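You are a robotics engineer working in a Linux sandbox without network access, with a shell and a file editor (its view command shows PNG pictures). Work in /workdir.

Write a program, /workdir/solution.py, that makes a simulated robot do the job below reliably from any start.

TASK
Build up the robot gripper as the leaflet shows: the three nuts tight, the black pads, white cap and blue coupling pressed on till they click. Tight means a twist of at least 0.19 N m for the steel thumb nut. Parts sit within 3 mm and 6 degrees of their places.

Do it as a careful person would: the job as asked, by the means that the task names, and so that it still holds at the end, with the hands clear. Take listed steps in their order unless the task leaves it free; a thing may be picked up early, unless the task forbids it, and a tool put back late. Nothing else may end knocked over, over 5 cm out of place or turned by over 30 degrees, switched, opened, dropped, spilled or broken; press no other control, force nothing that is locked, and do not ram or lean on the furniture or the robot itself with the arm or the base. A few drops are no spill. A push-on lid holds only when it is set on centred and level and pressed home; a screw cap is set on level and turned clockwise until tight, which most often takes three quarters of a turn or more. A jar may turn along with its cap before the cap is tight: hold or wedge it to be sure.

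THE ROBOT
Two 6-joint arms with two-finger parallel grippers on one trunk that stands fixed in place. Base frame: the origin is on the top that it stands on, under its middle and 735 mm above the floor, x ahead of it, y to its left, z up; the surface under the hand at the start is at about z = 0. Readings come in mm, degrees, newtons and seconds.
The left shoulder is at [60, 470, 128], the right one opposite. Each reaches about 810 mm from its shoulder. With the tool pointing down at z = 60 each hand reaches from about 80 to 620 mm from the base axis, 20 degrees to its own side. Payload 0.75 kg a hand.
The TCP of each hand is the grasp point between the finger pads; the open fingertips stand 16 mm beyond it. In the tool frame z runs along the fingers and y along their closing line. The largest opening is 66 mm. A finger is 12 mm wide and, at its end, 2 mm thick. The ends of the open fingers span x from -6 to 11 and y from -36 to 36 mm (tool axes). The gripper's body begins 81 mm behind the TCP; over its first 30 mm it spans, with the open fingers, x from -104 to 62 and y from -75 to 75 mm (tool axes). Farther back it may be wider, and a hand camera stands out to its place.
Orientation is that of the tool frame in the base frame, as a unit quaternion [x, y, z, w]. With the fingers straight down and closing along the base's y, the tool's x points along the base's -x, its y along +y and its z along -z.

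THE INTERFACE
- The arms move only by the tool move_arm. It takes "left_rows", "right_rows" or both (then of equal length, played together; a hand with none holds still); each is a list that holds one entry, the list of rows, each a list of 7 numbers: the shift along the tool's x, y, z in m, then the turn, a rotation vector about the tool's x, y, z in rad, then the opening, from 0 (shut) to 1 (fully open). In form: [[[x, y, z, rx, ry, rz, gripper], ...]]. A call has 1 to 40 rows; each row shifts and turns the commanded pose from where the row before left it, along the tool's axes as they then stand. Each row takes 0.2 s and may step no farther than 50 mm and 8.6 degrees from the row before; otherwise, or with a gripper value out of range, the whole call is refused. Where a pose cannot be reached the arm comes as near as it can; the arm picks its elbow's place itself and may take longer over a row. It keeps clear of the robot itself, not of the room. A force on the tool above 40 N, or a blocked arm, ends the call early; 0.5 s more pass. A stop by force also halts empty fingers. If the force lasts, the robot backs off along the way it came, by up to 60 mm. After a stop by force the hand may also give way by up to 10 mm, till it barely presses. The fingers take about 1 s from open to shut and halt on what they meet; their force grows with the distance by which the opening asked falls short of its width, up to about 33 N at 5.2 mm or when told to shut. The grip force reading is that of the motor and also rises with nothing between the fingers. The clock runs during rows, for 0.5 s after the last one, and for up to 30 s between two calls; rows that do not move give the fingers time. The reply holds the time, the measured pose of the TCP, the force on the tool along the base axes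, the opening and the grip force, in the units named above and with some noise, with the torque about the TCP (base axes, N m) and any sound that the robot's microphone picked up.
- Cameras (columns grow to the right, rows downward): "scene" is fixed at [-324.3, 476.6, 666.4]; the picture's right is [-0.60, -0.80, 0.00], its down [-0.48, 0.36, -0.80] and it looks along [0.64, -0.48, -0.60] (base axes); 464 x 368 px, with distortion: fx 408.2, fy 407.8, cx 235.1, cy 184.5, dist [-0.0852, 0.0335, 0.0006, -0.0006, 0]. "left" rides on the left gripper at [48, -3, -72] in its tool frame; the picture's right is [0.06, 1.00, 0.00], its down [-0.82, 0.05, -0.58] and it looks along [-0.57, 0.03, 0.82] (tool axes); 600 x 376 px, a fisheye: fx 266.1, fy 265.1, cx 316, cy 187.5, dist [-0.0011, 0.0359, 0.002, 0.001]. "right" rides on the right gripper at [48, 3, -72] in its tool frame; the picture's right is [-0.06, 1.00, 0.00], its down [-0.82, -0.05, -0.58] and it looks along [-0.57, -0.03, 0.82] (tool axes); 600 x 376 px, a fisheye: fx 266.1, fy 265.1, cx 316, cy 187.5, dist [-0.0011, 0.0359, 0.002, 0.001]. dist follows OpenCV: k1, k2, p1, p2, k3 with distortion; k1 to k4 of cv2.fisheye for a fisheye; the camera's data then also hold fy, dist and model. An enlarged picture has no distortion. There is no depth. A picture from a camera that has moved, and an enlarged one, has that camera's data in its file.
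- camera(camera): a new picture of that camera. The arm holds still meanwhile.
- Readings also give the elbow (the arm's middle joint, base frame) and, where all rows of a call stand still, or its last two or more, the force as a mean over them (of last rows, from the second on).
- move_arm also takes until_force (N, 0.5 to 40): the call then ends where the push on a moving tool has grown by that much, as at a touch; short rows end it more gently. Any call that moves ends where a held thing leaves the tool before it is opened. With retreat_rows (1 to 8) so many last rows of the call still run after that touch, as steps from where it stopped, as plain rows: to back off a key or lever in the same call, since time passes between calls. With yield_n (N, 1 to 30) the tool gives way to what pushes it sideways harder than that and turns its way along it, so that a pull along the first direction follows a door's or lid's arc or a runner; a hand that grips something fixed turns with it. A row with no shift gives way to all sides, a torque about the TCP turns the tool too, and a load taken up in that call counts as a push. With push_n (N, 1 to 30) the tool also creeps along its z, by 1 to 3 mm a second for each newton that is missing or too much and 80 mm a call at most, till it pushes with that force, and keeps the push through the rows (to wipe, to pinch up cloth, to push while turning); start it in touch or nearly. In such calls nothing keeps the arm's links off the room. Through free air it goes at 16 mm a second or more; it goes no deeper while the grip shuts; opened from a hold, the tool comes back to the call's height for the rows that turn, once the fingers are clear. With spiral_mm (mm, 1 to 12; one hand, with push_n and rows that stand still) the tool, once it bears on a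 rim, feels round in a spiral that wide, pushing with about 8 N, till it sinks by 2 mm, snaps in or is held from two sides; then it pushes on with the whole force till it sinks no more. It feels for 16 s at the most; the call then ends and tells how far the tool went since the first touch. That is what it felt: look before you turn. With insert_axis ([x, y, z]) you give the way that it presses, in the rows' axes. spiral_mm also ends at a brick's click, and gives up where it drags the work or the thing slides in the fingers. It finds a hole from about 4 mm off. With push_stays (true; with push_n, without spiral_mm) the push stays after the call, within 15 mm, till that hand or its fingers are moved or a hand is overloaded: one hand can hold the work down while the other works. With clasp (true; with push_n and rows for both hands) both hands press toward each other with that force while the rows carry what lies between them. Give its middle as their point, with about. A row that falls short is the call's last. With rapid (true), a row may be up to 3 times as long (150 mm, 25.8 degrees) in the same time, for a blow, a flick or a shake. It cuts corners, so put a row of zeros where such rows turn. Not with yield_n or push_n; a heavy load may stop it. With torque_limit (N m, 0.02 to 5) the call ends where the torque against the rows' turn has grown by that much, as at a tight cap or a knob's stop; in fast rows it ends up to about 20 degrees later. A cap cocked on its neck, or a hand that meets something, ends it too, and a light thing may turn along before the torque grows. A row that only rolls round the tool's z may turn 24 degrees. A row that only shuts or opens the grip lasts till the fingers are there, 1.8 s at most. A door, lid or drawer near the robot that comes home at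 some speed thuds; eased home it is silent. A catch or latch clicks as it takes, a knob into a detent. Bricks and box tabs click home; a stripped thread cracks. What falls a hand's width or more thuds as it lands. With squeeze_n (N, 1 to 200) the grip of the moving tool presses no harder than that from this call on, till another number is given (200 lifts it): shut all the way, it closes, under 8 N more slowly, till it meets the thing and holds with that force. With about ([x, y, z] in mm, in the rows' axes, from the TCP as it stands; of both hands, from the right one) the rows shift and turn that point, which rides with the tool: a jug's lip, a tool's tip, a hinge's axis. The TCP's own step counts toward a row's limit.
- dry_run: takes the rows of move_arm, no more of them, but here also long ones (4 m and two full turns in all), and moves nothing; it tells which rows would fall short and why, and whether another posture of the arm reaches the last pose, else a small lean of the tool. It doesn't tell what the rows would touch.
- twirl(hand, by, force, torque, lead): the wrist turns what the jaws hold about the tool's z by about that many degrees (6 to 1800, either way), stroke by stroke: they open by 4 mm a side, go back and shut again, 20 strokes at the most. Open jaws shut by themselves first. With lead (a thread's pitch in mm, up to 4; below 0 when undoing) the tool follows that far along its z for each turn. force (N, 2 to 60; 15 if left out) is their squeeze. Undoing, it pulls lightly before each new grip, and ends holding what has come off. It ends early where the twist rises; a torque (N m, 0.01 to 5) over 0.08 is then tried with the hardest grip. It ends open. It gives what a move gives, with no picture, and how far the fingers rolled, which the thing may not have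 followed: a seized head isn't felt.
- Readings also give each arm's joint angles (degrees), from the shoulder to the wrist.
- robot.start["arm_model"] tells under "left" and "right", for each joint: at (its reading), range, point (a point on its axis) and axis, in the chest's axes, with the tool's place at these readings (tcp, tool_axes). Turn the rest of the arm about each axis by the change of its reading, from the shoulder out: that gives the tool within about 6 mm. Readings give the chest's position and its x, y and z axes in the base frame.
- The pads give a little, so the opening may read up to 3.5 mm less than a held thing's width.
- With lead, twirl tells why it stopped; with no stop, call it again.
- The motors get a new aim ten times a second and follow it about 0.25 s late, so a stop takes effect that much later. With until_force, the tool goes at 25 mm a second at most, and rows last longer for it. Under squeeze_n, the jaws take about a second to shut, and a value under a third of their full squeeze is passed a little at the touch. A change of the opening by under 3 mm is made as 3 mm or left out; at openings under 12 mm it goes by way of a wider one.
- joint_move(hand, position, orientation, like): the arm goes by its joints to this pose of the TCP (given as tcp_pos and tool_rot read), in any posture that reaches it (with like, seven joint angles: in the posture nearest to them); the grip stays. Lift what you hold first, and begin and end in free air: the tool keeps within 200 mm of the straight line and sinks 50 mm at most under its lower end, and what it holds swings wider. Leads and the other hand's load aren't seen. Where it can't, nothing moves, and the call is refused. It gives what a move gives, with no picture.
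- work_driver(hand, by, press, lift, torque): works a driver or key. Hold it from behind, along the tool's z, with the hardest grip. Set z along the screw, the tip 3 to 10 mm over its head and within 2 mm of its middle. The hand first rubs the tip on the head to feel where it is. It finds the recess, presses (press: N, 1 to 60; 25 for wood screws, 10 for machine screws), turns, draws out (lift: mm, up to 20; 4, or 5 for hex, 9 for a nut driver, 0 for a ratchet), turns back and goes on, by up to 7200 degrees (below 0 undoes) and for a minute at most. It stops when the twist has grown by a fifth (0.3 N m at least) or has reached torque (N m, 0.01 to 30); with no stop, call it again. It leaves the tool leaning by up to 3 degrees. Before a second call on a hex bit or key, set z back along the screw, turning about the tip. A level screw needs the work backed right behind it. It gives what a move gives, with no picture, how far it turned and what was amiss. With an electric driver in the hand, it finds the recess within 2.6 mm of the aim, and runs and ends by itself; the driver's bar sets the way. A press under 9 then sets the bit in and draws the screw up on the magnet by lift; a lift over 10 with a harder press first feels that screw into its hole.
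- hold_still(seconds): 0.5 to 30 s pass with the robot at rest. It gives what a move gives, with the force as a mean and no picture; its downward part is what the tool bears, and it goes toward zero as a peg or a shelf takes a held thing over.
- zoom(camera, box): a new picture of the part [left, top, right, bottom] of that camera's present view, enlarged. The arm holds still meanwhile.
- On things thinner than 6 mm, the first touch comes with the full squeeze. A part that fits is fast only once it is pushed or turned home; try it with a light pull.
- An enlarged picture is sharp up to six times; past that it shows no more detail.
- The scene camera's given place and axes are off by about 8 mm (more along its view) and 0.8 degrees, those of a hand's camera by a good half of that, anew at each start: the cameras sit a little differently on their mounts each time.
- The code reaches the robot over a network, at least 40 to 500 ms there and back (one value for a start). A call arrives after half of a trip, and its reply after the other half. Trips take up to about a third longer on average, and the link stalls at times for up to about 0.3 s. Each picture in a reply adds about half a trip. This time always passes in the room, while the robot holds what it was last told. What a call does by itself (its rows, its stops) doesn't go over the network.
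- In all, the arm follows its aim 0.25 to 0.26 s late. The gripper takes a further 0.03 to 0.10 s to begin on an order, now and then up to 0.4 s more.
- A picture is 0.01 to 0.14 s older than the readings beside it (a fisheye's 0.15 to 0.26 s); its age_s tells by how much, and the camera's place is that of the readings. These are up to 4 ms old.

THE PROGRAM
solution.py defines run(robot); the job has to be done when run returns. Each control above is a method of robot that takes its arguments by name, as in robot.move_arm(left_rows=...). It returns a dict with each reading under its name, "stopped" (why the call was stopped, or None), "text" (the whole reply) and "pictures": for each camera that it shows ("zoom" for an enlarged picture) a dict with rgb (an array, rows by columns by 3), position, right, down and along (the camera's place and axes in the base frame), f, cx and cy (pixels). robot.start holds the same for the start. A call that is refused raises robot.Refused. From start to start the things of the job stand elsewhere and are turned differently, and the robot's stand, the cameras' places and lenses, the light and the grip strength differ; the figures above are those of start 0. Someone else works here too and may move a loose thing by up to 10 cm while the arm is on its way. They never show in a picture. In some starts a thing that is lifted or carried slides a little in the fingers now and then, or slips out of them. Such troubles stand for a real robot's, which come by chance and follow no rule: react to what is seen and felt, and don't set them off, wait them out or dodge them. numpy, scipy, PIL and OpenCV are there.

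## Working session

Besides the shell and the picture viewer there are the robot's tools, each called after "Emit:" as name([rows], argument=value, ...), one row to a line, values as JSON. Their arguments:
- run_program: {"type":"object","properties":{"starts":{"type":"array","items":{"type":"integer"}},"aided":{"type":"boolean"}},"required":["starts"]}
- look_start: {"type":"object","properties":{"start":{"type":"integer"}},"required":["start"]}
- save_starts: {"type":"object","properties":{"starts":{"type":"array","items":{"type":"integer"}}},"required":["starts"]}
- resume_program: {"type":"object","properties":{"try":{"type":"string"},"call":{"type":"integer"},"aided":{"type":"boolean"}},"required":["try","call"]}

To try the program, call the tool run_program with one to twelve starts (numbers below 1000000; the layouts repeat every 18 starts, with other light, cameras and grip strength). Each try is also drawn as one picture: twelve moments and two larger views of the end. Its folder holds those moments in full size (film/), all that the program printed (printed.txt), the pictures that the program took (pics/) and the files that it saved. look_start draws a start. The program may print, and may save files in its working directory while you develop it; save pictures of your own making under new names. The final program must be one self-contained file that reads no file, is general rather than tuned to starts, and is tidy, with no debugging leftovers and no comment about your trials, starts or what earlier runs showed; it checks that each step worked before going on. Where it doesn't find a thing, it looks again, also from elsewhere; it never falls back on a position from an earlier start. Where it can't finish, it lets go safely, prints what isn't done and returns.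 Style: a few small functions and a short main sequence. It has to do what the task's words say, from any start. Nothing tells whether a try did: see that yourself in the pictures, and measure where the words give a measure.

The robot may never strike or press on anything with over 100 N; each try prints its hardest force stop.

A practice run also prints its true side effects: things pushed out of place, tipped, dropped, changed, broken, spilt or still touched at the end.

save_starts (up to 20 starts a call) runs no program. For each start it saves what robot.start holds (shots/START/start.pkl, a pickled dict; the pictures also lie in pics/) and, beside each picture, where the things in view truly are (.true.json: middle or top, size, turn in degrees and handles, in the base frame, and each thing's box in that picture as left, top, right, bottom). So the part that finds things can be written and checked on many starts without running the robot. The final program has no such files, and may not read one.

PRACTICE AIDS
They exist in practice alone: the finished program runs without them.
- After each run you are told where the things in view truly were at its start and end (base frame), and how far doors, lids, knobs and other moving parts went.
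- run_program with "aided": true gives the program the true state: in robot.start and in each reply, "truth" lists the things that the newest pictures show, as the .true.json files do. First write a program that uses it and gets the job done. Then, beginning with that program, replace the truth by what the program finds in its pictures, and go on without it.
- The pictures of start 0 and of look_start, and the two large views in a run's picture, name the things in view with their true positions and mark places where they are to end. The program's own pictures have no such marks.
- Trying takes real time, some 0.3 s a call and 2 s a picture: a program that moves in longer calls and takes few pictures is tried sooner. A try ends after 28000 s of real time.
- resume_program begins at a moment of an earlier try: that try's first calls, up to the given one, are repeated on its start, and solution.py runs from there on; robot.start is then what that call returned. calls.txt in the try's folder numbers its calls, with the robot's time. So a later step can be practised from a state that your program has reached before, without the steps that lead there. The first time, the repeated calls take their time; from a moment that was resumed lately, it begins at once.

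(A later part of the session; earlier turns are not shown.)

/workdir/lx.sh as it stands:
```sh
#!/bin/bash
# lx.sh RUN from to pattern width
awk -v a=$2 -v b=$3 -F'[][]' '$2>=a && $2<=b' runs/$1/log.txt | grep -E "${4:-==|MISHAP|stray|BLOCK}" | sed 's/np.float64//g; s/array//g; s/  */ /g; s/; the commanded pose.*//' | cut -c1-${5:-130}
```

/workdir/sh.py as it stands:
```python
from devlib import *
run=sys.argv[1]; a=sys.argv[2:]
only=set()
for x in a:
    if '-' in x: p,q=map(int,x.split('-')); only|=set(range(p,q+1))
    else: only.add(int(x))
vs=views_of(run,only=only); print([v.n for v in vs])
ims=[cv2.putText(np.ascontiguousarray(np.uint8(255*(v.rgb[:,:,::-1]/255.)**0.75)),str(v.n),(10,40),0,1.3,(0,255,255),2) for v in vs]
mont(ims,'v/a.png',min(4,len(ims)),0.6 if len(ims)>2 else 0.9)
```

```bash
cd /workdir; cat src/k_handle.py
```

```text
# ---------------------------------------------------------------- taking a part and laying it down

def sight_part(scene, job):
    """Look at a job's part from close by; gives it as it is seen now."""
    kind, spot = job.thing.kind, middle_of(job.thing)
    look_over(scene, job.arm, spot, (170, 210, 260), 80)
    near = [t for t in scene.things if t.kind is kind and np.linalg.norm(middle_of(t) - spot) < 25]
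    if not near:
        raise Mishap("the part is not where it was")
    return min(near, key=lambda t: np.linalg.norm(middle_of(t) - spot))


def hover_over(scene, thing, way):
    """Bring the open fingers to just over a part and look at it once more; gives its pose and the way back from it."""
    arm, kind, part = way.arm, thing.kind, way.take.part
    tool = part @ way.grasp.tool
    up = scene.way_up(arm, tool, way.take.opening)
    clear = (min(apply(part, kind.shape.corners[0])[:, 2].max() - (tool @ PINCH)[2, 3], 14) + 7) / up[2]
    arm.opening = way.take.opening
    scene.go(arm, inverse(arm.side, shift(*(clear + 26) * up) @ tool))
    arm.reach(shift(*(clear + 3) * up) @ tool, 3, tries=2, up=up)
    view = arm.look(middle_of(thing), kind.size + 15)
    view.screens += [(t.shape, t.pose) for t in scene.things if t is not thing]
    tilt = 3 if apply(part, kind.points)[:, 2].min() > 8 else 0.4
    sigma, frame = np.array([2, 2, 1.2, tilt, tilt, 3]), level_frame(kind, part)
    near, far = (fit([view], kind.shape, part, sigma * size, frame) for size in (1, [2, 2, 2, 1.5, 1.5, 2.3]))
    if kind not in (DOWEL, SPRING, STAR):
        other, score = fit([view], kind.shape, kind.reverse(part), sigma * [1.5, 1.5, 1, 1, 1, 1], frame)
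        say('    flipped', round(score, 2), [round(evidence(view, kind.shape, p)) for p in (other, near[0], far[0])])  # DEV
        as_thought = max(evidence(view, kind.shape, found.pose) for found in (near, far))
        if score > 0.55 and evidence(view, kind.shape, other) > as_thought + 5:
            thing.pose, thing.score = other, 2.0
            raise Mishap("the part lies the other way round")
    part, score = far if far.score > near.score + 0.08 else near
    say('    closer', round(score, 2), six_of(inv(tool) @ part @ way.grasp.tool), 'z', round(apply(part, kind.points)[:, 2].min(), 1), 'up', up)  # DEV
    if score < 0.4:
        scene.things.remove(thing)
        raise Mishap("the part does not show under the fingers")
    if kind is NUT and colour_share(view, kind, part, GOLD) > 0.4:
        thing.kind, thing.score = None, 1.0
        raise Mishap("the nut is of brass")
    return part, clear * up


def lift_out(scene, arm):
    """Lift what is held, first drawing it away from a neighbour that is close or overhangs it."""
    def room(aside):
        tools = {z: shift(*aside, z) @ arm.pose for z in (2, 10, 18, 26, 42, 58, 74)}
        rooms = [min(scene.gaps(apply(tool, arm.load)).min(), scene.room_for(tool, arm.width)) - z / 15
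                 for z, tool in tools.items()]
        return min(*rooms, 2) - 0.03 * np.hypot(*aside)

    aside = max((far * rz(angle)[:2, 0] for far in (0, 6, 12) for angle in range(0, 360, 45 if far else 360)), key=room)
    if aside.any():
        arm.line(shift(*aside, 2) @ arm.aim, 4)
    arm.line(shift(z=26) @ arm.aim, 8)


def pick(scene, thing, way):
    """Close the fingers on a part and lift it."""
    arm, grasp = way.arm, way.grasp
    part, back = hover_over(scene, thing, way)
    tool = part @ grasp.tool
    arm.reach(shift(*back) @ tool, 0.8, up=unit(back))
    arm.line(tool, 4)
    for _ in range(3):
        high = (arm.pose @ PINCH - tool @ PINCH)[2, 3]
        if high > 1.2 and arm.pressure < 18:
            arm.line(shift(z=-min(high, 2.5)) @ arm.aim, 4)
    off = (inv(arm.pose) @ tool @ PINCH - PINCH)[:3, 3]
    if np.linalg.norm(off) > 5:
        raise Mishap("the fingers have not got round the part")
    arm.grip(0, squeeze_n=thing.kind.squeeze)
    say('    shut', arm.width, 'of', grasp.width, arm.reply[arm.side + '_grasp_force'], 'off', off)  # DEV
    if not -4.5 < arm.width - grasp.width < 2:
        arm.grip(way.take.opening + 2)
        raise Mishap("the fingers have not closed on the part")
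    scene.things.remove(thing)
    arm.kind, arm.held = thing.kind, shift(off[0], 0, off[2]) @ inv(grasp.tool)
    lift_out(scene, arm)
    sight_held(scene, arm)


def sight_held(scene, arm, margin=0.14):
    """Bring the pose of the part between the fingers up to date; it has slid if that matches better by the margin."""
    view = arm.look((arm.pose @ arm.held @ arm.kind.middle)[:3, 3], max(arm.kind.size + 6, 28))
    view.screens.append((scene.body.shape, scene.body.pose))
    pinch = view.tool @ PINCH
    still = fit([view], arm.kind.shape, view.tool @ arm.held, [0.6, 0.3, 0.6, 0.7, 1.5, 0.7], pinch)
    swung = [pinch @ ry(swing) @ inv(PINCH) @ arm.held for swing in (range(-75, 76, 15) if still.score < 0.45 else [0])]
    slid = best_of(fit([view], arm.kind.shape, pose, [4, 0.5, 4, 1.5, 10, 1.5], pinch) for pose in swung)
    say('    held', [(six_of(inv(PINCH) @ inv(view.tool) @ t[0] @ inv(arm.held) @ PINCH), round(t[1], 2)) for t in (still, slid)])  # DEV
    pose, score = slid if slid.score > still.score + margin else still
    if score < 0.35:
        raise Mishap("the part does not show between the fingers")
    arm.held = inv(view.tool) @ pose


def check_hold(scene, arm, part):
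    """Make sure that the held part, as it sits in the fingers, can be brought to that pose."""
    tool = part @ inv(arm.held)
    if arm.spare(inverse(arm.side, tool)) < -3 or scene.room_for(tool, arm.width) < -3.5:
        raise Mishap("the part sits badly in the fingers")


def let_go(scene, arm, opening):
    """Open the fingers and lift them clear."""
    arm.kind = None
    arm.grip(opening)
    arm.rise(30, scene.way_up(arm, arm.pose, opening))


def lay_down(scene, arm, stand):
    """Put the held part on the table."""
    scene.go(arm, inverse(arm.side, shift(z=26) @ stand.part @ inv(arm.held)))
    with contextlib.suppress(Mishap):
        sight_held(scene, arm)
    check_hold(scene, arm, stand.part)
    with contextlib.suppress(Mishap):  # what stops the hand this low bears the part too
        arm.reach(shift(z=7) @ stand.part @ inv(arm.held), 2, arm.held, 3)
        arm.line(shift(z=-1.5 - (arm.pose @ arm.held - stand.part)[2, 3]) @ arm.aim, 2.5)
    scene.things.append(Thing(arm.kind.shape, stand.part, arm.kind, True))
    let_go(scene, arm, stand.opening)


def put_aside(scene, arm):
    """Put the held part on the table, wherever and however that is handiest; else as it hangs in the fingers."""
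    kind, grasp = arm.kind, Grasp(inv(arm.held), arm.width + 1.5, 0)
    spots = np.array([spot @ rz(yaw) for spot in free_spots(scene, arm) for yaw in range(0, 360, 45)])
    poses = np.array([spot @ rest @ same for spot in spots for rest in kind.rests for same in kind.alike[::2]])
    tools = spots @ shift(z=max(arm.load[:, 2].max(), TIP_Z + 2)) @ DOWN
    hanging = Stand(0, tools[strain(arm, tools, LIFT).argmin()] @ arm.held, FULL)
    lay_down(scene, arm, best_stand(scene, arm, grasp, poses, LIFT, 1000, ()) or hanging)


# ---------------------------------------------------------------- setting a part in its seat

def sight_body(scene, view):
    """Bring the body's pose up to date with a view."""
    body = scene.body
    level = shift(*body.pose[:2, 3], TOP) @ rz(yaw_of(body.pose))
    for size in (1, 4):
        pose, score = fit([view], body.shape, level, np.array([1.5, 1.5, 1, 0.4, 0.4, 0.7]) * size)
        say('    body', six_of(inv(level) @ pose), round(score, 2))  # DEV
        if score > 0.5:
            body.pose = pose
            return


def tool_for(scene, arm, seat, turned, lift):
    """The tool pose that holds the part that far over its seat, turned like a given pose."""
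    goal = max(seat_pose(scene, seat) @ seat.kind.turns, key=lambda p: (p[:3, :3] * turned[:3, :3]).sum())
    if seat.kind.period < 120:
        goal = goal @ rz(yaw_of(inv(goal) @ turned))
    return goal @ shift(z=lift) @ inv(arm.held)


def height_over(scene, arm, seat):
    return (inv(seat_pose(scene, seat)) @ arm.pose @ arm.held)[2, 3]


def offer(scene, arm, seat, turned, margin):
    """Bring the held part to just over its pin or hole, by sight."""
    for attempt in range(5):
        if attempt < 2:
            sight_held(scene, arm, margin)
        view = arm.look(((arm.pose @ arm.held @ seat.kind.middle)[:3, 3] + seat_pose(scene, seat)[:3, 3]) / 2, 70)
        view.screens.append((seat.kind.shape, view.tool @ arm.held))
        sight_body(scene, view)
        off = six_of(inv(tool_for(scene, arm, seat, turned, seat.entry) @ arm.held) @ arm.pose @ arm.held)
        say('    off', off)  # DEV
        if attempt and np.hypot(*off[:2]) < 0.55 + 0.15 * attempt and np.linalg.norm(off[3:]) < 1.5:
            return
        check_hold(scene, arm, tool_for(scene, arm, seat, turned, seat.rest) @ arm.held)
        arm.reach(tool_for(scene, arm, seat, turned, seat.entry + 3.5), 0.5, arm.held)


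def lower(scene, arm, seat):
    """Lower the held part straight into its seat; tells whether it has got there."""
    start, top = arm.aim, height_over(scene, arm, seat)
    for height in np.r_[np.arange(seat.entry - 3, seat.rest + 1, -4.0), seat.rest - 1.5, seat.rest - 3.5]:
        arm.line(shift(z=height - top) @ start, 2.5)
        reached = height_over(scene, arm, seat)
        say('    lower', round(height, 1), six_of(inv(seat_pose(scene, seat)) @ arm.pose @ arm.held)[:5], arm.reply[arm.side + '_force'], arm.home)  # DEV
        if reached > height + 5 or reached < seat.rest + 0.5:
            break
    return reached < seat.rest + 2.8


def insert(scene, arm, seat, turned):
    """Put the held part on its pin or in its hole; each new try aims farther away from where it has missed."""
    above = tool_for(scene, arm, seat, turned, seat.entry + HOVER)
    scene.go(arm, raised(arm.side, inverse(arm.side, above), 26))
    arm.reach(above, 3, arm.held, 1)
    arm.home, misses = False, []
    for margin, far in ((0.14, 0), (0.08, 0.4), (0.03, 0.8), (0.03, 1.2), (0.03, 1.2)):
        aside = max((far * rz(angle)[:2, 0] for angle in range(0, 360, 30)),
                    key=lambda aim: min((np.linalg.norm(aim - miss) for miss in misses), default=0))
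        offer(scene, arm, seat._replace(pose=seat.pose @ shift(*aside)), turned, margin)
        if lower(scene, arm, seat) or seat.kind in PRESSED and arm.push(
                lambda: arm.home or height_over(scene, arm, seat) < seat.rest + 3, 11):
            return
        say('    BLOCKED', aside)  # DEV
        misses.append((inv(seat_pose(scene, seat)) @ arm.pose @ arm.held)[:2, 3])
        arm.line(tool_for(scene, arm, seat, turned, seat.entry + HOVER), 6)
    raise Mishap("the part does not go into its seat")


def built_parts(scene, but=None):
    """The shapes and poses of the bare body and of what is built in."""
    return [(BODY, scene.body.pose)] + [(seat.kind.shape, scene.body.pose @ scene.built[seat.name])
                                        for seat in SEATS if seat.name in scene.built and seat is not but]


def inspect(scene, arm, seat, heights):
    """Look for a part at these heights over its seat; gives the view, how well that shows it, and its height."""
    kind = seat.kind
    view = arm.look((seat_pose(scene, seat) @ shift(z=heights[0]) @ kind.middle)[:3, 3], 60)
    view.screens.append((kind.shape, seat_pose(scene, seat) @ shift(z=heights[0])))
    sight_body(scene, view)
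    view.screens, place = view.screens[:1] + built_parts(scene, seat), seat_pose(scene, seat)
    pose, score = best_of(fit([view], kind.shape, place @ shift(z=z), [0.6, 0.6, 3, 1, 1, 2]) for z in heights)
    fill = colour_share(view, kind, pose)
    say('    inspect', six_of(inv(place) @ pose), round(score, 2), round(fill, 2), round(angle_between(view.pose[:3, 3] - place[:3, 3], [0, 0, 1])))  # DEV
    return view, score * min(1.0, fill / 0.6), (inv(place) @ pose)[2, 3]


def examine(scene, arm, seat):
    """Look at a seat, from elsewhere too if need be; gives the view and how high the part stands there, or None."""
    spot = (seat_pose(scene, seat) @ seat.kind.middle)[:3, 3]
    for lean in (0, 25, -25, 38):
        way = lean and vantage(scene, arm, spot, 150, (lean, 0.7 * lean))
        if way:
            scene.go(arm, way[1])
        view, score, height = inspect(scene, arm, seat, (0, 6, 12)[:2 + bool(lean)])
        if arm.home or score > 0.63 and angle_between(view.pose[:3, 3] - spot, [0, 0, 1]) > 12:
            return view, height
    return view, None


def record(scene, seat, view):
    """Note a part as built in, and where a view shows it and the parts under it."""
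    scene.built[seat.name] = inv(scene.body.pose) @ seat_pose(scene, seat)
    for other in SEATS:
        if other.slot == seat.slot and other.name in scene.built:
            view.screens = view.screens[:1] + built_parts(scene, other)
            guess = scene.body.pose @ scene.built[other.name]
            pose, score = fit([view], other.kind.shape, guess, [0.7, 0.7, 0.1, 0.1, 0.1, 2])
            pose = inv(scene.body.pose) @ pose
            say('    record', other.name, six_of(inv(other.pose) @ pose), round(score, 2))  # DEV
            if score > 0.55:
                scene.built[other.name] = shift(*pose[:2, 3], other.pose[2, 3]) @ rz(yaw_of(pose))
    assemble(scene)


def assemble(scene):
    scene.body.shape = body_shape()
    for shape, pose in built_parts(scene)[1:]:
        scene.body.shape.join(shape, inv(scene.body.pose) @ pose)
```

```bash
cd /workdir; ./lx.sh 046_start121 1082 1300 "." 150 | grep -v "record\|CHECK" | head -150; ls runs/046_start121/pics | sed -n '1,3p;$p'
```

```text
[1082] MISHAP something holds the hand back 
[1085] held [(([-0.03, 0.12, 0.06, -0.06, 0.17, -0.07]), 0.85), (([ 1.39, 0.02, -1.18, 0.07, 2.87, 0.23]), 0.75)]
[1086] reach [-0.52 0.74 -1.52] 0.32
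[1091] == black pad black pad 3 right 21 [413.21 -97.13 16.9 ]
[1093] patch 1093 [ 402. -105.] 596 black pad 0.74 1.0 ((0.9), 0.42, 1.0)
[1093] patch 1093 [ 437. -203.] 224 black pad 0.81 0.44 ((0.8), 0.34, 1.0)
[1093] seen 0.86 [ 403.78 -103.56 8.62] right cost 93 g0 w16.5 take 23 tilt 30 open 12 put 70 tilt 60 open 12
[1095] reach [-0.13 1.16 -0.33] 0.25
[1096] flipped 0.49 [10, 71, 71]
[1096] closer 0.87 [-0.66 -0.95 0.06 -0.07 -0.11 -0.12] z 0.7 up [-0. 0. 1.]
[1097] reach [-0.19 1.12 -0.39] 0.1
[1098] reach [-0.15 0.84 1.24] 0.29
[1101] shut 15.2 of 16.5 31.4 off [ 0.88 1.21 -1.27]
[1103] held [(([-0.32, 0.02, -0.05, 0.06, 0.11, 0.11]), 0.82), (([-0.33, 0.02, -0.03, 0.07, 0.1 , 0.12]), 0.82)]
[1105] reach [1.03 1.11 1.09] 0.41
[1106] held [(([-0. , 0.03, -0.01, -0.07, 0.03, -0.13]), 0.88), (([-0.01, 0.04, -0. , -0.09, 0.05, -0.17]), 0.88)]
[1107] body [ 1.42 0.49 0.5 0.13 -0.14 -0.36] 0.83
[1107] off [-0.2 -0.65 11.25 0.67 0.22 -0.34]
[1108] reach [1.26 1.73 2.22] 0.73
[1109] reach [ 0.76 -0.45 -0.71] 0.14
[1110] reach [-0.13 0.65 0.11] 0.24
[1111] reach [-0.26 -0.65 -0.01] 0.27
[1112] reach [ 0.54 0.2 -0.8 ] 0.22
[1113] held [(([ 0.05, 0. , -0.03, -0.06, -0.01, -0.11]), 0.86), (([ 0.06, 0.01, -0.03, -0.07, -0.01, -0.12]), 0.86)]
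[1114] body [-0.05 -0.02 0.27 0.13 -0.12 -0. ] 0.82
[1114] off [-0.57 0.32 2.98 0.19 -0.18 -0.11]
[1115] lower 6.6 [ 0.4 0.63 7.55 0.2 -0.21] [-0.2, 0.8, 1.5] False
[1116] lower 0.5 [-0.07 0.93 1.54 0.3 -0.11] [-0.1, -0.7, 4.1] False
[1117] push [1.16 0.49 2.89] 103.2 [-0.3, -1.2, 6.4] False
[1118] push [1.18 1.15 5.73] 103.0 [-2.7, -3.6, 11.0] False
[1119] push [1.5 1.8 8.57] 102.9 [-2.6, -4.0, 11.9] False
[1120] push [ 1.82 2.28 11.23] 102.5 [-3.5, -7.2, 14.1] False
[1121] push [ 2.25 3.23 13.37] 101.7 [-1.5, -5.0, 15.1] False
[1122] TEXT heard: snap
[1122] push [ 2.87 3.88 15.51] 100.8 [-3.2, -5.6, 17.2] True
[1126] body [-0.29 0.1 0.05 0.65 -0.38 -0.01] 0.77
[1126] inspect [ 0.17 0.02 2.25 -0.11 -0.02 -0. ] 0.85 0.93 20
[1126] == black pad black pad 2 right 82 [ 445.86 -209.29 7.96]
[1128] patch 1128 [ 445. -210.] 620 black pad 0.71 1.0 ((0.89), 0.42, 1.0)
[1128] seen 0.83 [ 446.74 -210.58 8.59] right cost 82 g0 w16.5 take 53 tilt 52 open 12 put 29 tilt 38 open 12
[1130] reach [-0.77 -0.98 -2.38] 0.42
[1131] flipped 0.59 [32, 51, 50]
[1131] closer 0.82 [ 0.07 -0.14 -1.59 0.11 -0.12 0.08] z 1.4 up [0. 0. 1.]
[1132] reach [-1.69 -0.67 -1.63] 0.29
[1133] reach [ 0.83 0.09 -0.1 ] 0.33
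[1135] shut 15.0 of 16.5 31.3 off [ 1.12 -2.18 -0.9 ]
[1137] held [(([ 0.05, -0.22, -0.31, 0.51, -0.01, 0.39]), 0.73), (([ 2.62, -0.12, -6.82, -0.18, 0.85, -0.15]), 0.42)]
[1139] reach [-0.3 -3.3 -6.91] 0.92
[1140] held [(([-0.17, 0.24, -0.29, -0.48, -1.57, -0.38]), 0.81), (([-1.4 , 0.19, 1.37, -0.77, -2.45, -0.59]), 0.84)]
[1141] body [-0.43 -0.74 -0.23 -0.05 -0.08 -0.01] 0.83
[1141] off [-0.45 3.08 3.69 0.72 -1.43 0.19]
[1142] reach [-0.6 -5.75 -0.76] 1.43
[1143] reach [-1.14 -3.67 -0.82] 0.82
[1144] reach [-1.18 -4.26 -0.98] 1.34
[1145] reach [ 1.17 -3.96 -1.32] 0.7
[1146] reach [-1.62 -4.6 -0.81] 1.38
[1147] reach [-0.35 -1.95 -1.3 ] 0.54
[1148] held [(([ 0.27, 0.05, 0.23, -0.41, 1.23, -0.34]), 0.82), (([-1.07, 0.08, 2.08, -0.38, 0.51, -0.32]), 0.82)]
[1149] body [-0.92 1.08 -6.31 0.1 0.2 -0.08] 0.81
[1149] off [-2.8 2.63 8.17 0.77 2.01 -0.06]
[1150] reach [ 1.29 -1.6 -4.93] 0.64
[1151] reach [ 1.14 -2.11 -5.03] 0.49
[1152] MISHAP something holds the hand back 
[1154] TEXT heard: pop
[1156] held [(([0.64, 0.25, 0.44, 0.05, 0.36, 0.05]), 0.44), (([ -3.4 , -0.11, -0.62, 0.09, -39.96, 0.2 ]), 0.75)]
[1157] reach [ 2.86 0.26 -4.02] 0.29
[1158] reach [-1.78 -1.52 -0.73] 0.43
[1159] reach [-0.45 0.18 -0.27] 0.33
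[1164] patch 1164 [ 390. -236.] 504 black pad 0.71 1.0 ((0.82), 0.39, 1.0)
[1164] patch 1164 [ 199. -318.] 433 black pad 0.75 0.59 ((0.75), 0.34, 1.0)
[1164] == black pad black pad 2 right 83 [ 389.33 -238.52 8.27]
[1166] patch 1166 [ 390. -236.] 624 black pad 0.72 1.0 ((0.89), 0.4, 1.0)
[1166] seen 0.84 [ 389.89 -239.18 8.67] right cost 83 g0 w16.5 take 26 tilt 38 open 12 put 57 tilt 52 open 8
[1168] reach [ 0.38 0.51 -0.9 ] 0.57
[1169] flipped 0.52 [16, 74, 73]
[1169] closer 0.78 [ 0.46 -0.31 0.06 0.05 -0.12 -0.06] z 0.7 up [-0. -0. 1.]
[1170] reach [-0.48 -0.54 -1.71] 0.16
[1172] shut 15.2 of 16.5 31.3 off [ 1.05 1.57 -0.19]
[1174] held [(([ 0.33, -0.03, -0.74, -0.14, 0.39, 0.17]), 0.83), (([ 0.35, -0.04, -0.77, -0.16, 0.36, 0.2 ]), 0.82)]
[1176] reach [ 0.05 -1.87 -1.48] 0.5
[1177] held [(([ 0.02, 0.03, -0.02, -0.02, -0. , 0.03]), 0.81), (([ 0.02, 0.03, -0.01, -0.03, -0. , 0.05]), 0.81)]
[1178] body [ 1.14 -1.62 0.01 0.17 0.21 -0.06] 0.59
[1178] off [-1.01 -0.49 2.16 -0.22 -0.35 -0.33]
[1179] reach [ 1.26 -0.45 -0.32] 0.55
[1180] reach [ 0.21 -0.28 -0.92] 0.42
[1181] held [(([ 0.01, -0.33, -0.03, 0.2 , 0. , -0.35]), 0.74), (([-0.02, -0.35, 0.01, 0.13, -0.04, -0.32]), 0.74)]
[1182] body [-0.24 -0.28 -0.75 -0.24 -0.09 0.28] 0.55
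[1182] off [ 0.68 -0.46 3.57 -0.12 0.04 0.25]
[1183] reach [-0.46 -0.44 -0.52] 0.23
[1184] reach [-0.58 0.45 -0.53] 0.13
[1185] reach [-0.31 0.87 -0.21] 0.27
[1186] reach [ 0.07 -0.04 0.57] 0.22
[1187] body [-0.04 -0.99 -0.36 0.44 -0.04 -0.04] 0.54
[1187] off [-0.29 1.22 3.41 -0.45 -0.19 0.11]
[1188] reach [-0.45 -1.27 -0.04] 0.22
[1189] reach [ 0.93 -0.46 0.6 ] 0.28
[1190] reach [0.29 0.67 0.41] 0.19
[1191] reach [-0.39 0.17 -0.22] 0.15
[1192] body [ 0.81 0.66 -0.5 0.27 0.07 -0.4 ] 0.61
[1192] off [-1.16 -1.04 3.46 0.33 -0.03 0.05]
[1193] reach [-1.04 -0.05 -0.93] 0.17
[1194] reach [ 0.65 -0.12 0.67] 0.17
[1195] reach [ 0.55 0.82 -0. ] 0.18
[1196] reach [-0.86 -0.08 -0.43] 0.17
[1197] reach [-0.48 0.21 -0.04] 0.35
[1198] body [ 0.09 -0.02 -0.48 0.31 0.06 -0.01] 0.61
[1198] off [-0.61 0.08 3.42 -0.2 0.16 -0.27]
[1199] lower 6.6 [0.48 0.21 7.18 0.23 0.17] [-0.5, 1.2, 2.5] False
[1200] lower 0.5 [-0.07 0.11 0.53 0.17 0.36] [-0.7, -2.1, 0.7] False
[1201] push [0.48 0.63 1.92] 109.4 [-0.9, 1.2, 2.3] False
[1202] push [0.46 0.93 1. ] 105.5 [-0.6, 1.0, 2.6] False
[1203] push [0.54 0.54 0.47] 102.0 [0.8, 2.3, 2.7] False
[1204] push [0.62 0.44 0.75] 99.2 [-0.4, 1.8, 3.0] False
[1205] push [1.02 0.44 1.74] 97.2 [-1.2, 1.4, 4.5] False
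[1206] push [1. 0.64 4.64] 97.1 [-2.2, 0.9, 6.9] False
[1207] push [0.98 0.84 7.62] 97.1 [-1.8, -0.3, 10.1] False
[1208] push [ 0.56 1.04 10.41] 96.9 [-2.5, 1.2, 13.1] False
[1209] push [ 0.74 1.34 13.41] 96.9 [-3.2, -0.1, 14.5] False
[1210] push [ 0.93 1.65 16.21] 96.7 [-2.7, -2.2, 16.7] False
[1211] push [ 1.12 2.15 19.21] 96.7 [-4.3, -3.6, 18.2] False
[1212] push [ 1.71 2.45 22.21] 96.7 [-3.8, -4.7, 19.7] False
[1213] push [ 1.99 2.96 25.11] 96.6 [-3.6, -7.0, 22.5] False
[1214] push [ 2.37 3.86 27.91] 96.4 [-5.0, -6.2, 25.9] False
[1215] push [ 2.46 4.36 30.9 ] 96.4 [-4.9, -9.0, 26.9] False
[1219] body [ 0.08 0.02 -0.45 -0.13 0.29 0.26] 0.46
[1219] body [-0.95 0.37 1.61 -0.58 -0.51 -0.3 ] 0.41
[1219] inspect [ 0.86 -0.47 -1.22 -0.34 0.19 0. ] 0.61 0.83 56
[1221] body [-1.15 1.26 -0.22 -0.38 -0.17 0.38] 0.57
[1221] inspect [ 0.22 -0.05 -1.85 -0.31 0.11 -0. ] 0.78 0.92 15
[1224] body [-0.49 -0.47 -0.9 -0.28 -0.6 0.58] 0.56
[1225] reach [-1.71 -2.78 -3.8 ] 0.93
[1226] reach [ 0.38 -2.89 -3.79] 0.7
[1227] MISHAP something holds the hand back 
[1230] body [ 0.45 0.28 -0.68 -0.18 0.09 -0.35] 0.5
[1230] body [ 0.48 0.26 -0.26 -0.33 -0.09 -0.26] 0.49
[1230] inspect [-0.49 0.25 -0.74 -0.29 -0.4 -0. ] 0.73 0.91 15
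[1233] body [ 0.54 0.51 -0.86 -0.11 0. -0.31] 0.61
[1234] reach [-1.04 -4.08 -5.83] 1.35
[1235] reach [-0.83 -2.14 -2.41] 0.55
[1236] reach [-0.69 -1.45 -3.92] 0.9
[1237] reach [-1.26 -1.33 -1.81] 0.24
[1238] reach [-1.1 -3.65 -4.43] 1.3
[1239] reach [-0.98 -1.18 -3.51] 0.32
[1240] push [-1.17 -3.59 -8.23] 127.7 [-1.5, -3.5, 0.3] False
[1241] push [-0.96 -3.99 -7.24] 125.7 [-1.8, -2.0, 1.4] False
[1242] push [-0.96 -3.79 -6.44] 123.5 [1.0, 2.0, 2.5] False
[1243] push [-0.97 -3.59 -7.23] 119.7 [1.6, 3.0, 2.8] False
[1244] push [-0.67 -3.08 -5.12] 118.8 [0.7, 1.9, 3.5] False
[1245] push [-0.76 -3.58 -7.14] 113.8 [-0.8, -2.8, 1.6] False
[1246] push [-0.27 -2.68 -4.21] 113.7 [0.9, 3.3, 9.1] False
000_left.json
000_left.png
000_right.json
997_zoom.png
```

```bash
cd /workdir; python3 sh.py 046_start121 1058-1082
```

```text
[1058, 1061, 1062, 1069, 1070, 1077]
```

View /workdir/v/a.png

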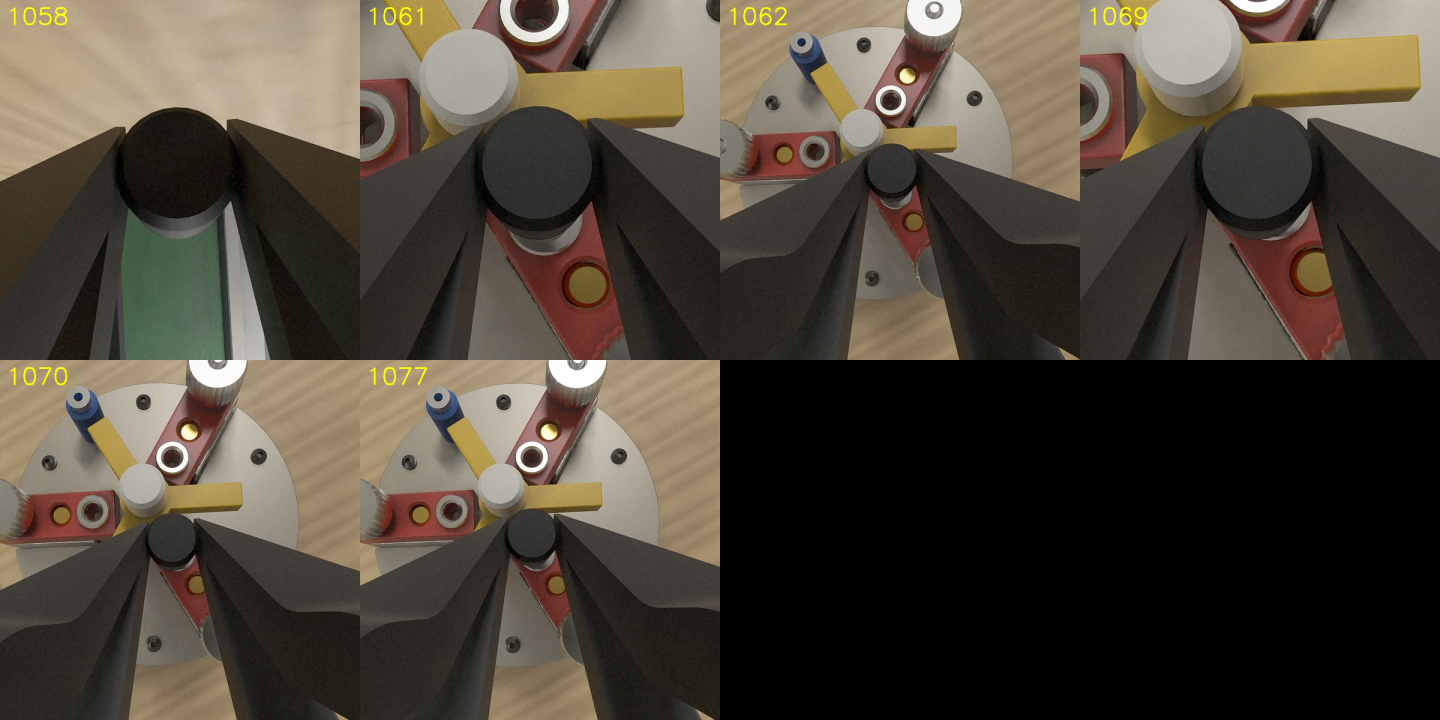

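```bash
cd /workdir; cat src/f_arm.py; cat src/j_plan.py
```

```text
# ---------------------------------------------------------------- an arm

class Mishap(Exception):
    """Something has not gone as planned."""


def upward(tool):
    """The steepest way up that the open fingers can take."""
    return unit([0, 0, 1] - tool[2, 1] * tool[:3, 1])


class Arm:
    """One arm. Its poses are true ones: the readings with the errors that the calibration has found."""

    def __init__(self, robot, side):
        self.robot, self.side, self.lens = robot, side, robot.start["pictures"].get(side)
        self.errors = np.zeros(12)  # of the six joints, then of the camera's mount
        self.mountings = []  # per picture: how far off the usual mount the readings put the camera
        self.slack = PLAY.copy()  # the side of its dead band on which each joint's command stands
        self.lead = -self.slack  # how far else the commands have to lead the joints
        self.opening, self.home = FULL, False  # home: whether the last part has clicked or has got tight
        self.adrift = True  # whether the robot's command may differ from the one kept here
        self.kind = self.held = None  # the part between the fingers, and its pose in the tool's frame
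        self.note(robot.start)
        self.anchor()

    def note(self, reply):
        """Take in a reply; the TCP's place is read more finely than the joints."""
        self.reply, self.width = reply, reply[self.side + "_grip_width"]
        self.home = "snap" in reply["text"] or "click" in reply["text"] or self.home and "pop" not in reply["text"]
        self.adrift = "out of reach" in reply["text"] or self.adrift
        q = np.delete(reply[self.side + "_joint angles"], 2)
        here = forward(self.side, q)[:3, 3]
        rates = np.array([forward(self.side, q + step)[:3, 3] - here for step in np.eye(6) * 0.01]).T / 0.01
        self.read = q + np.linalg.pinv(rates) @ (reply[self.side + "_tcp_pos"] - here)

    @property
    def joints(self):
        return self.read + self.errors[:6]

    @property
    def pose(self):
        return forward(self.side, self.joints)

    @property
    def mount(self):
        return MOUNT[self.side] @ nudge(self.errors[6:])

    @property
    def aim(self):
        return forward(self.side, self.aimed)

    @property
    def load(self):
        """Points of what the fingers hold, in the tool's frame."""
        return apply(self.held, self.kind.points) if self.kind else PINCH[None, :3, 3]

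    @property
    def pressure(self):
        """How hard the tool pushes down."""
        return self.reply[self.side + "_force"][2]

    def spare(self, q):
        """How far a posture keeps off the joints' ends; takes arrays too."""
        return np.minimum(q - self.errors[:6] - LOWEST, HIGHEST - q + self.errors[:6]).min(-1)

    def off_foot(self, tool):
        """How far a tool pose keeps out of the zone round this arm's foot that the robot won't let it enter."""
        foot = [*shoulder(self.side)[:2], 60]
        if np.linalg.norm(tool[:3, 3] - foot) > 300:
            return np.inf
        read = forward(self.side, inverse(self.side, tool) - self.errors[:6])
        points = np.abs(apply(read, [(0, y, z) for z in (6, -56) for y in (-32, 32)]) - foot)
        return (np.linalg.norm(np.maximum(points - [22, 17, 0], 0), axis=1) - [102, 102, 130, 130]).min()

    def anchor(self):
        """Take the command to stand where the arm does, as it does after a stop."""
        self.aimed = self.edge = self.joints
        self.command, self.adrift = forward(self.side, self.read), True

    def align(self):
        """In free air: set the robot's command to the one kept here."""
        turned = Rotation.from_matrix(self.command[:3, :3]).as_quat()
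        with contextlib.suppress(self.robot.Refused):
            self.note(self.robot.joint_move(hand=self.side, position=self.command[:3, 3].tolist(),
                                            orientation=turned.tolist(), like=self.reply[self.side + "_joint angles"]))
            self.adrift = False

    def follow(self, path, **options):
        """Pass through postures, leading each joint over its dead band; tells whether a torque limit ended that."""
        rows = []
        for q in path:
            onward = (q - self.edge) * np.sign(self.slack)
            turns = onward < -0.03 - PLAY / 4
            self.slack = np.where(turns, -self.slack, self.slack)
            self.edge = np.where(turns | (onward > 0), q, self.edge)
            asked = np.clip(q - self.errors[:6] + self.lead + self.slack, LOWEST - 3.5, HIGHEST + 3.5)
            before, self.aimed, self.command = self.command, q, forward(self.side, asked)
            step = six_of(inv(before) @ self.command)
            pieces = int(max(np.linalg.norm(step[:3]) / 49, np.linalg.norm(step[3:]) / 8.4)) + 1
            for k in range(pieces):
                row = six_of(inv(nudge(step * k / pieces)) @ nudge(step * (k + 1) / pieces))
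                rows.append([*(row[:3] / 1000).tolist(), *np.radians(row[3:]).tolist(), self.opening / FULL])
        for first in range(0, len(rows), 40):
            try:
                self.note(self.robot.move_arm(**{self.side + "_rows": [rows[first:first + 40]]}, **options))
            except self.robot.Refused as refusal:
                self.reply = dict(self.reply, stopped=str(refusal))
            if self.reply["stopped"]:
                self.anchor()
                if "torque grew" in self.reply["stopped"]:
                    return True
                raise Mishap(self.reply["stopped"])
        return False

    def learn(self, share=1.0):
        """In free air: lead the command from now on by that share of what the arm has fallen short."""
        self.lead = np.clip(self.lead + share * (self.aimed - self.joints), -3, 3)

    def line(self, goal, pace=12.0):
        """Go straight to a pose from the one last aimed at, pace mm a row."""
        start = self.aim
        way = six_of(inv(start) @ goal)
        count = int(max(np.linalg.norm(way[:3]) / pace, np.linalg.norm(way[3:]) / 5)) + 1
        shares = np.r_[np.arange(1, count), count - 0.3, count] / count
        self.follow([inverse(self.side, start @ nudge(way * share)) for share in shares])

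    def rise(self, far, up):
        self.line(shift(*far * up) @ self.aim, 8)

    def push(self, done, give):
        """Aim lower and lower till done() holds, or till the tool trails by that much or pushes hard; tells which."""
        while not done():
            if (self.pose - self.aim)[2, 3] > give or self.pressure > 30:
                return False
            self.line(shift(z=-3) @ self.aim, 3)
            say('    push', (self.pose - self.aim)[:3, 3], self.pose[2, 3].round(1), self.reply[self.side + '_force'], self.home)  # DEV
        return True

    def ease(self):
        """Take back a push."""
        self.line(shift(z=max((self.pose - self.aim)[2, 3] - 1, 0)) @ self.aim, 4)

    def roll(self, angle, dwell=0, **options):
        """Turn the last joint alone, to that angle, and stay there for some rows."""
        path = np.linspace(self.aimed, np.r_[self.aimed[:5], angle], int(abs(angle - self.aimed[5]) / 8) + 2)
        return self.follow([*path[1:], *[path[-1]] * dwell], **options)

    def reach(self, goal, within=0.6, point=PINCH, tries=6, up=None):
        """Come down on a pose, and again till a point that rides with the tool stands that near its place.

        The tool rights itself a little on the way, so that each joint ends on the same side of its dead band."""
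        out = unit((goal[:3, 3] - shoulder(self.side)) * [1, 1, 0])
        lean = np.cross(-goal[:3, 2], 1.7 * np.cross([0, 0, 1], out) - 1.4 * out)
        pivot, up = shift(*(goal @ point)[:3, 3]), upward(goal) if up is None else up
        path = [inverse(self.side, shift(*far * up) @ pivot @ turn(share * lean) @ inv(pivot) @ goal)
                for far, share in ((14, 0.3), (26, 1), (26, 1), (18, 0.65), (10, 0.3), (4.5, 0.1), (1.2, 0), (0, 0))]
        lead, off = self.lead, np.zeros(3)
        for attempt in range(tries):
            self.follow((sweep(self.side, [self.aimed, path[1]], 15) if attempt == 0 else path[:2]) + path[2:])
            before, off = off, (self.pose @ point - goal @ point)[:3, 3]
            say('      reach', off, round(np.linalg.norm(six_of(inv(goal) @ self.pose)[3:]), 2))  # DEV
            if np.hypot(*off[:2]) < within * (1 + 0.1 * attempt) and abs(off[2]) < 1.2 + within:
                break
            if np.linalg.norm(before) > 5 and off @ before > 0.7 * before @ before:
                self.lead = lead
                self.follow([self.joints])
                raise Mishap("something holds the hand back")
            self.learn(1.0 if np.linalg.norm(off * [1, 1, 0.5]) > 1.8 else 0.6)

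    def grip(self, opening, **options):
        self.opening = float(np.clip(opening, 0, FULL))
        self.follow([self.aimed], **options)

    def look(self, point, radius):
        """An enlarged view of the ball of that radius round a point."""
        x, y, z = apply(inv(self.pose @ self.mount), point)
        middle = [self.lens["cx"], self.lens["cy"]] + self.lens["f"] * np.arctan2(np.hypot(x, y), z) * unit([x, y])
        half = int(np.clip(self.lens["f"] * np.arctan2(radius, np.linalg.norm([x, y, z])), 50, 150))
        u, v = np.clip(middle, half, np.array(self.lens["rgb"].shape[1::-1]) - half).astype(int).tolist()
        picture = self.robot.zoom(camera=self.side, box=[u - half, v - half, u + half, v + half])["pictures"]["zoom"]
        return View(picture, self)


# ---------------------------------------------------------------- choosing arms and grasps

Stand = collections.namedtuple("Stand", "cost part opening")  # the part's pose, and how wide the fingers open there
Plan = collections.namedtuple("Plan", "cost arm grasp take put")
Job = collections.namedtuple("Job", "cost arm thing seat goals")  # with no seat, the goals are poses on the table
HOVER = 10.0  # how far over its entry a held part is first looked at
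LIFT = 45.0  # how far the hand has to be able to rise from a part on the table
DETOUR = 70.0  # the cost of putting a part down and taking it again


def middle_of(thing):
    return (thing.pose @ thing.kind.middle if thing.kind else thing.pose)[:3, 3]


def seat_pose(scene, seat):
    """Where a part belongs, going by the part that it sits on as that was seen."""
    hosts = {DOWEL: JAW, FINGER: JAW, NUT: JAW, PAD: FINGER}
    host = next((s for s in SEATS if s.kind is hosts.get(seat.kind) and s.slot == seat.slot), None)
    return scene.body.pose @ (scene.built[host.name] @ inv(host.pose) @ seat.pose if host else seat.pose)


def strain(arm, tools, lift):
    """Per tool pose: what its tilt and the arm's posture cost, there and that much higher."""
    tilt = np.degrees(np.arccos(np.clip(-tools[:, 2, 2], -1, 1)))
    roll = np.degrees(np.arcsin(np.minimum(np.abs(tools[:, 2, 1]), 1)))
    cost = 0.5 * tilt + np.maximum(tilt - 35, 0) + 1.5 * roll
    cost[(tilt > 64) | (roll > 32)] = np.inf
    able = np.isfinite(cost)
    for q in (inverse(arm.side, shift(z=height) @ tools[able]) for height in (0, lift)):
        spare = arm.spare(q)
        twisted = 0.06 * np.abs(q[:, 3]) + 0.01 * np.abs(q[:, 5])
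        awkward = twisted + np.maximum(10 - spare, 0) + 2.5 * np.maximum(48 - q[:, 2], 0)
        cost[able] += np.where(spare > 0, awkward, np.inf)
    return cost


def best_stand(scene, arm, grasp, parts, lift, budget, but):
    """The cheapest of these poses of a part at which an arm can open that grasp, or None."""
    tools = parts @ grasp.tool
    costs, best = strain(arm, tools, lift), None
    for tool in scene.setbacks:
        costs += 40 * (np.linalg.norm((tools - tool)[:, :3] * [50, 50, 50, 1], axis=(1, 2)) < 35)
    for k in np.argsort(costs):
        if costs[k] >= budget:
            break
        room, opening = -np.inf, None
        for gap in (6, 4, 2.5, 1.8):
            width = min(grasp.width + 2 * gap, FULL)
            found = min(scene.room_for(tools[k], width, but, floor=20), (width - grasp.width) / 2 - 1)
            if found > room:
                room, opening = found, width
            if room > gap - 3 or room < -6:
                break
        cost = costs[k] + 12 * max(3.5 - room, 0) + 60 * max(0.8 - room, 0)
        if room > -0.5 and cost < budget:
            budget, best = cost, Stand(cost, parts[k], opening)
    return best


def plan(scene, thing, seat, goals, arms, starts=None, budget=420.0):
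    """The cheapest way to take a part (where it is, or at one of the starts) to a goal in one grasp, or None."""
    kind, best, lift = thing.kind, None, seat.entry - seat.rest + HOVER if seat else LIFT
    starts, but = (thing.pose @ kind.alike, ()) if starts is None else (starts, [thing])
    grasps = [g for g in kind.grasps if not (seat and kind is NUT) or g.tool[2, 2] < -0.999]
    bounds = [(g.cost + strain(arm, starts @ g.tool, LIFT).min(), arm, g) for arm in arms for g in grasps]
    bounds = [(cost, strain(arm, goals @ g.tool, lift).min(), arm, g) for cost, arm, g in bounds if cost < budget]
    for first, second, arm, grasp in sorted(bounds, key=lambda b: b[0] + b[1]):
        if first + second >= budget - 1:
            break
        take = best_stand(scene, arm, grasp, starts, LIFT, budget - grasp.cost - second, but)
        put = take and best_stand(scene, arm, grasp, goals, lift, budget - grasp.cost - take.cost, [thing])
        if put:
            budget = grasp.cost + take.cost + put.cost
            best = Plan(budget, arm, grasp, take, put)
    return best


def goals_at(scene, seat):
    return seat_pose(scene, seat) @ shift(z=seat.rest) @ seat.kind.turns


def free_spots(scene, arm, but=()):
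    """A few spots of the table, well within an arm's reach, with the most room round them."""
    spots = np.array(list(itertools.product(range(90, 450, 20), range(-360, 361, 20), [8])), float)
    spots = spots[np.abs(np.linalg.norm((spots - shoulder(arm.side))[:, :2], axis=1) - 380) < 160]
    room, chosen = scene.gaps(spots, but, 90) - 0.03 * np.abs(spots[:, 1]), []
    while len(chosen) < 7 and (room.max() > 35 or not chosen):
        chosen.append(spots[room.argmax()])
        room[np.linalg.norm(spots - chosen[-1], axis=1) < 75] = -np.inf
    return [shift(x, y) for x, y, _ in chosen]


def detours(scene, thing, seat, budget):
    """Jobs that put a part down where it is easiest to take to its seat, or at least somehow else."""
    kind = thing.kind
    for arm, rest in itertools.product(scene.arms, kind.rests):
        if np.linalg.norm((middle_of(thing) - shoulder(arm.side))[:2]) > 720:
            continue
        spots = free_spots(scene, arm, [thing])
        poses = np.array([spot @ rz(yaw) @ rest for spot in spots for yaw in range(0, 360, 20)])
        second = plan(scene, thing, seat, goals_at(scene, seat), scene.arms, poses, budget - DETOUR)
        options = second and [(second.take.part @ kind.alike, second.cost + DETOUR), (poses, second.cost + 2 * DETOUR)]
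        anyhow = scene.random.permutation(poses)[:24], DETOUR * (4 if abs(rest[2, 2] - thing.pose[2, 2]) > 0.5 else 8)
        for goals, extra in [*(options or ()), anyhow]:
            first = plan(scene, thing, None, goals, [arm], budget=budget - extra)
            if first:
                budget = first.cost + extra
                yield Job(budget, arm, thing, None, goals)


def choose(scene, seats):
    """The cheapest next job toward filling one of these seats, or None; parts near the body come first."""
    things = [t for t in scene.things if t.kind is seats[0].kind]
    things.sort(key=lambda t: distance(t.pose, scene.body.pose))
    best = Job(700.0, None, None, None, None)
    for thing, seat in itertools.product(things[:len(seats)], seats):
        way = plan(scene, thing, seat, goals_at(scene, seat), scene.arms, budget=min(best.cost, 420))
        if way:
            best = Job(way.cost, way.arm, thing, seat, goals_at(scene, seat))
    for thing in things[:len(seats)]:
        if best.cost > DETOUR + 25:
            best = min([best, *detours(scene, thing, best.seat or seats[0], best.cost)], key=lambda job: job.cost)
    return best if best.arm else None
```

```bash
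cd /workdir; python3 sh.py 046_start121 1137-1182; cat src/g_scene.py
```

```text
[1137, 1140, 1141, 1148, 1149, 1156, 1164, 1166, 1169, 1174, 1177, 1178, 1181, 1182]
# ---------------------------------------------------------------- what stands on the table

class Thing:
    def __init__(self, shape, pose, kind=None, loose=False):
        self.shape, self.pose, self.kind, self.loose, self.score = shape, pose, kind, loose, 0.0


class Scene:
    """The things that are known, and the ways of an arm among them."""

    def __init__(self, arms):
        stand = Shape().drum(50, 0, 62).block((-22, 22), (-22, 22), (0, 700), ry(-12))
        feet = [Thing(Shape().drum(76, 0, 190), shift(*shoulder(side)[:2])) for side in SIGN]
        # The thin plates under the feet; their frames lie on the side toward the work.
        self.plates = [Thing(Shape().drum(112, 0, 1, -65, -65 * s), foot.pose @ shift(65, 65 * s))
                       for foot, s in zip(feet, SIGN.values())]
        self.fixtures = [Thing(stand, np.eye(4))] + feet + self.plates
        self.arms, self.busy, self.body, self.things, self.built = arms, None, None, [], {}
        self.random = np.random.default_rng(0)
        self.filled = None  # the seat in which a part has been left that is not yet known to be home
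        self.setbacks = []  # the tool poses at which something has gone wrong with the present sort of part

    def gaps(self, points, but=(), most=40.0):
        """Per point: how far it is from the nearest thing, if that is no farther than most."""
        gaps = np.full(len(points), most)
        for thing in self.fixtures + self.things:
            near = np.linalg.norm(points - thing.pose[:3, 3], axis=1) < thing.shape.radius + most
            if thing not in but and near.any():
                gaps[near] = np.minimum(gaps[near], thing.shape.gaps(apply(inv(thing.pose), points[near])))
        return gaps

    def room_for(self, tool, width, but=(), floor=1.0):
        """The least that is left to spare between the gripper and any thing, or floor times that to the table."""
        points, needs = skin(round(width))
        points = apply(tool, points)
        room = min(floor * (points[:, 2] - needs).min(), *(arm.off_foot(tool) for arm in self.arms))
        return room if room < -10 else min(room, (self.gaps(points, but) - needs).min())

    def body_hides(self, point, eye):
        """Whether the body stands between an eye and a point beside it."""
        if not self.body or point[2] > TOP / 2:
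            return False
        point, eye = apply(inv(self.body.pose), [point, eye])
        return blocked(point[None], eye, BULK)[0]

    def way_up(self, arm, tool, width):
        """The way up from a pose, along the open fingers' faces, that leaves them the most room and is within reach."""
        def room(angle):
            up = apply(turn(angle * tool[:3, 1]), upward(tool))
            rooms = [min(self.room_for(shift(*far * up) @ tool, width), far / 4) for far in (12, 24, 38, 54, 70)]
            stretch = max(8 - arm.spare(inverse(arm.side, shift(*50 * up) @ tool)), 0)
            return sum(rooms) + 3 * min(rooms) - 0.25 * abs(angle) - stretch

        return apply(turn(max((0, 18, -18, 36, -36), key=room) * tool[:3, 1]), upward(tool))

    def go(self, arm, goal):
        """Take an arm to a posture, with the other one parked out of its way."""
        for other in self.arms:
            if other is not arm and effort(other.joints, PARKED) > 30:
                self.travel(other, PARKED)
        self.busy = arm
        self.travel(arm, goal)

    def travel(self, arm, goal):
        """Take an arm to a posture: up, over whatever lies between, and down."""
        def room(q):
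            tool = forward(arm.side, q)
            load = apply(tool, arm.load)
            return min(self.gaps(load).min(), load[:, 2].min(),
                       *(self.room_for(tool, width) for width in {arm.width, arm.opening or arm.width}))

        best = None
        for height in (0, 80, 110, 140, 170, 210, 260, 320):
            rises = [max(height - forward(arm.side, q)[2, 3], 0) for q in (arm.joints, goal)]
            via = [raised(arm.side, q, rise) for q, rise in zip((arm.joints, goal), rises)]
            across = via[:1] + sweep(arm.side, via, 12)
            gone = 12 * np.arange(len(across))
            needs = np.minimum(0.4 * np.minimum(rises[0] + gone, rises[1] + gone[::-1]) - 1, 22)
            worst = min(room(q) - need for q, need in zip(across, needs))
            if best is None or worst > best[0] + 1:
                best = worst, via
            if worst >= 0:
                break
        path = sweep(arm.side, [arm.joints, *best[1], goal]) or [goal]
        before = path[-2] if len(path) > 1 else arm.joints
        arm.follow([(arm.joints * 2 + path[0]) / 3, *path[:-1], (before + goal * 2) / 3, goal, goal])
        if arm.adrift:
            arm.align()
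        arm.learn(0.7)


PARKED = np.array([5.0, -25, 110, 0, 95, 0])
DOWN = ry(180)  # the tool pointing straight down
SIGHT = 14.0  # the camera sees best along a line this far off the tool's axis


def viewing_pose(arm, point, far, yaw, lean):
    """The tool pose that shows a point from that far, along a line that leans from the vertical."""
    tool = rz(yaw) @ ry(lean + SIGHT) @ DOWN
    sight = apply(tool @ ry(-SIGHT), [0, 0, far])
    return shift(*(point - sight - apply(tool, arm.mount[:3, 3]))) @ tool


def effort(a, b):
    return np.abs((a - b) * [2, 1, 1, 0.5, 0.5, 0.25]).sum()


def vantage(scene, arm, point, far, leans=(0, -15, 15, -30, 30), yaws=range(0, 360, 20)):
    """The cost and the posture of the handiest view of a point, or None."""
    options = []
    for yaw, lean in itertools.product(yaws, leans):
        tool = viewing_pose(arm, point, far, yaw, lean)
        q = inverse(arm.side, tool)
        if arm.spare(q) > 0:
            hidden = scene.body_hides(point, (tool @ arm.mount)[:3, 3])
            options.append((effort(q, arm.joints) + 8 * abs(lean) + abs(q[3]) + 400 * hidden, q))
    options.sort(key=lambda option: option[0])
    return next((o for o in options if scene.room_for(forward(arm.side, o[1]), FULL) > 18), None)
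```

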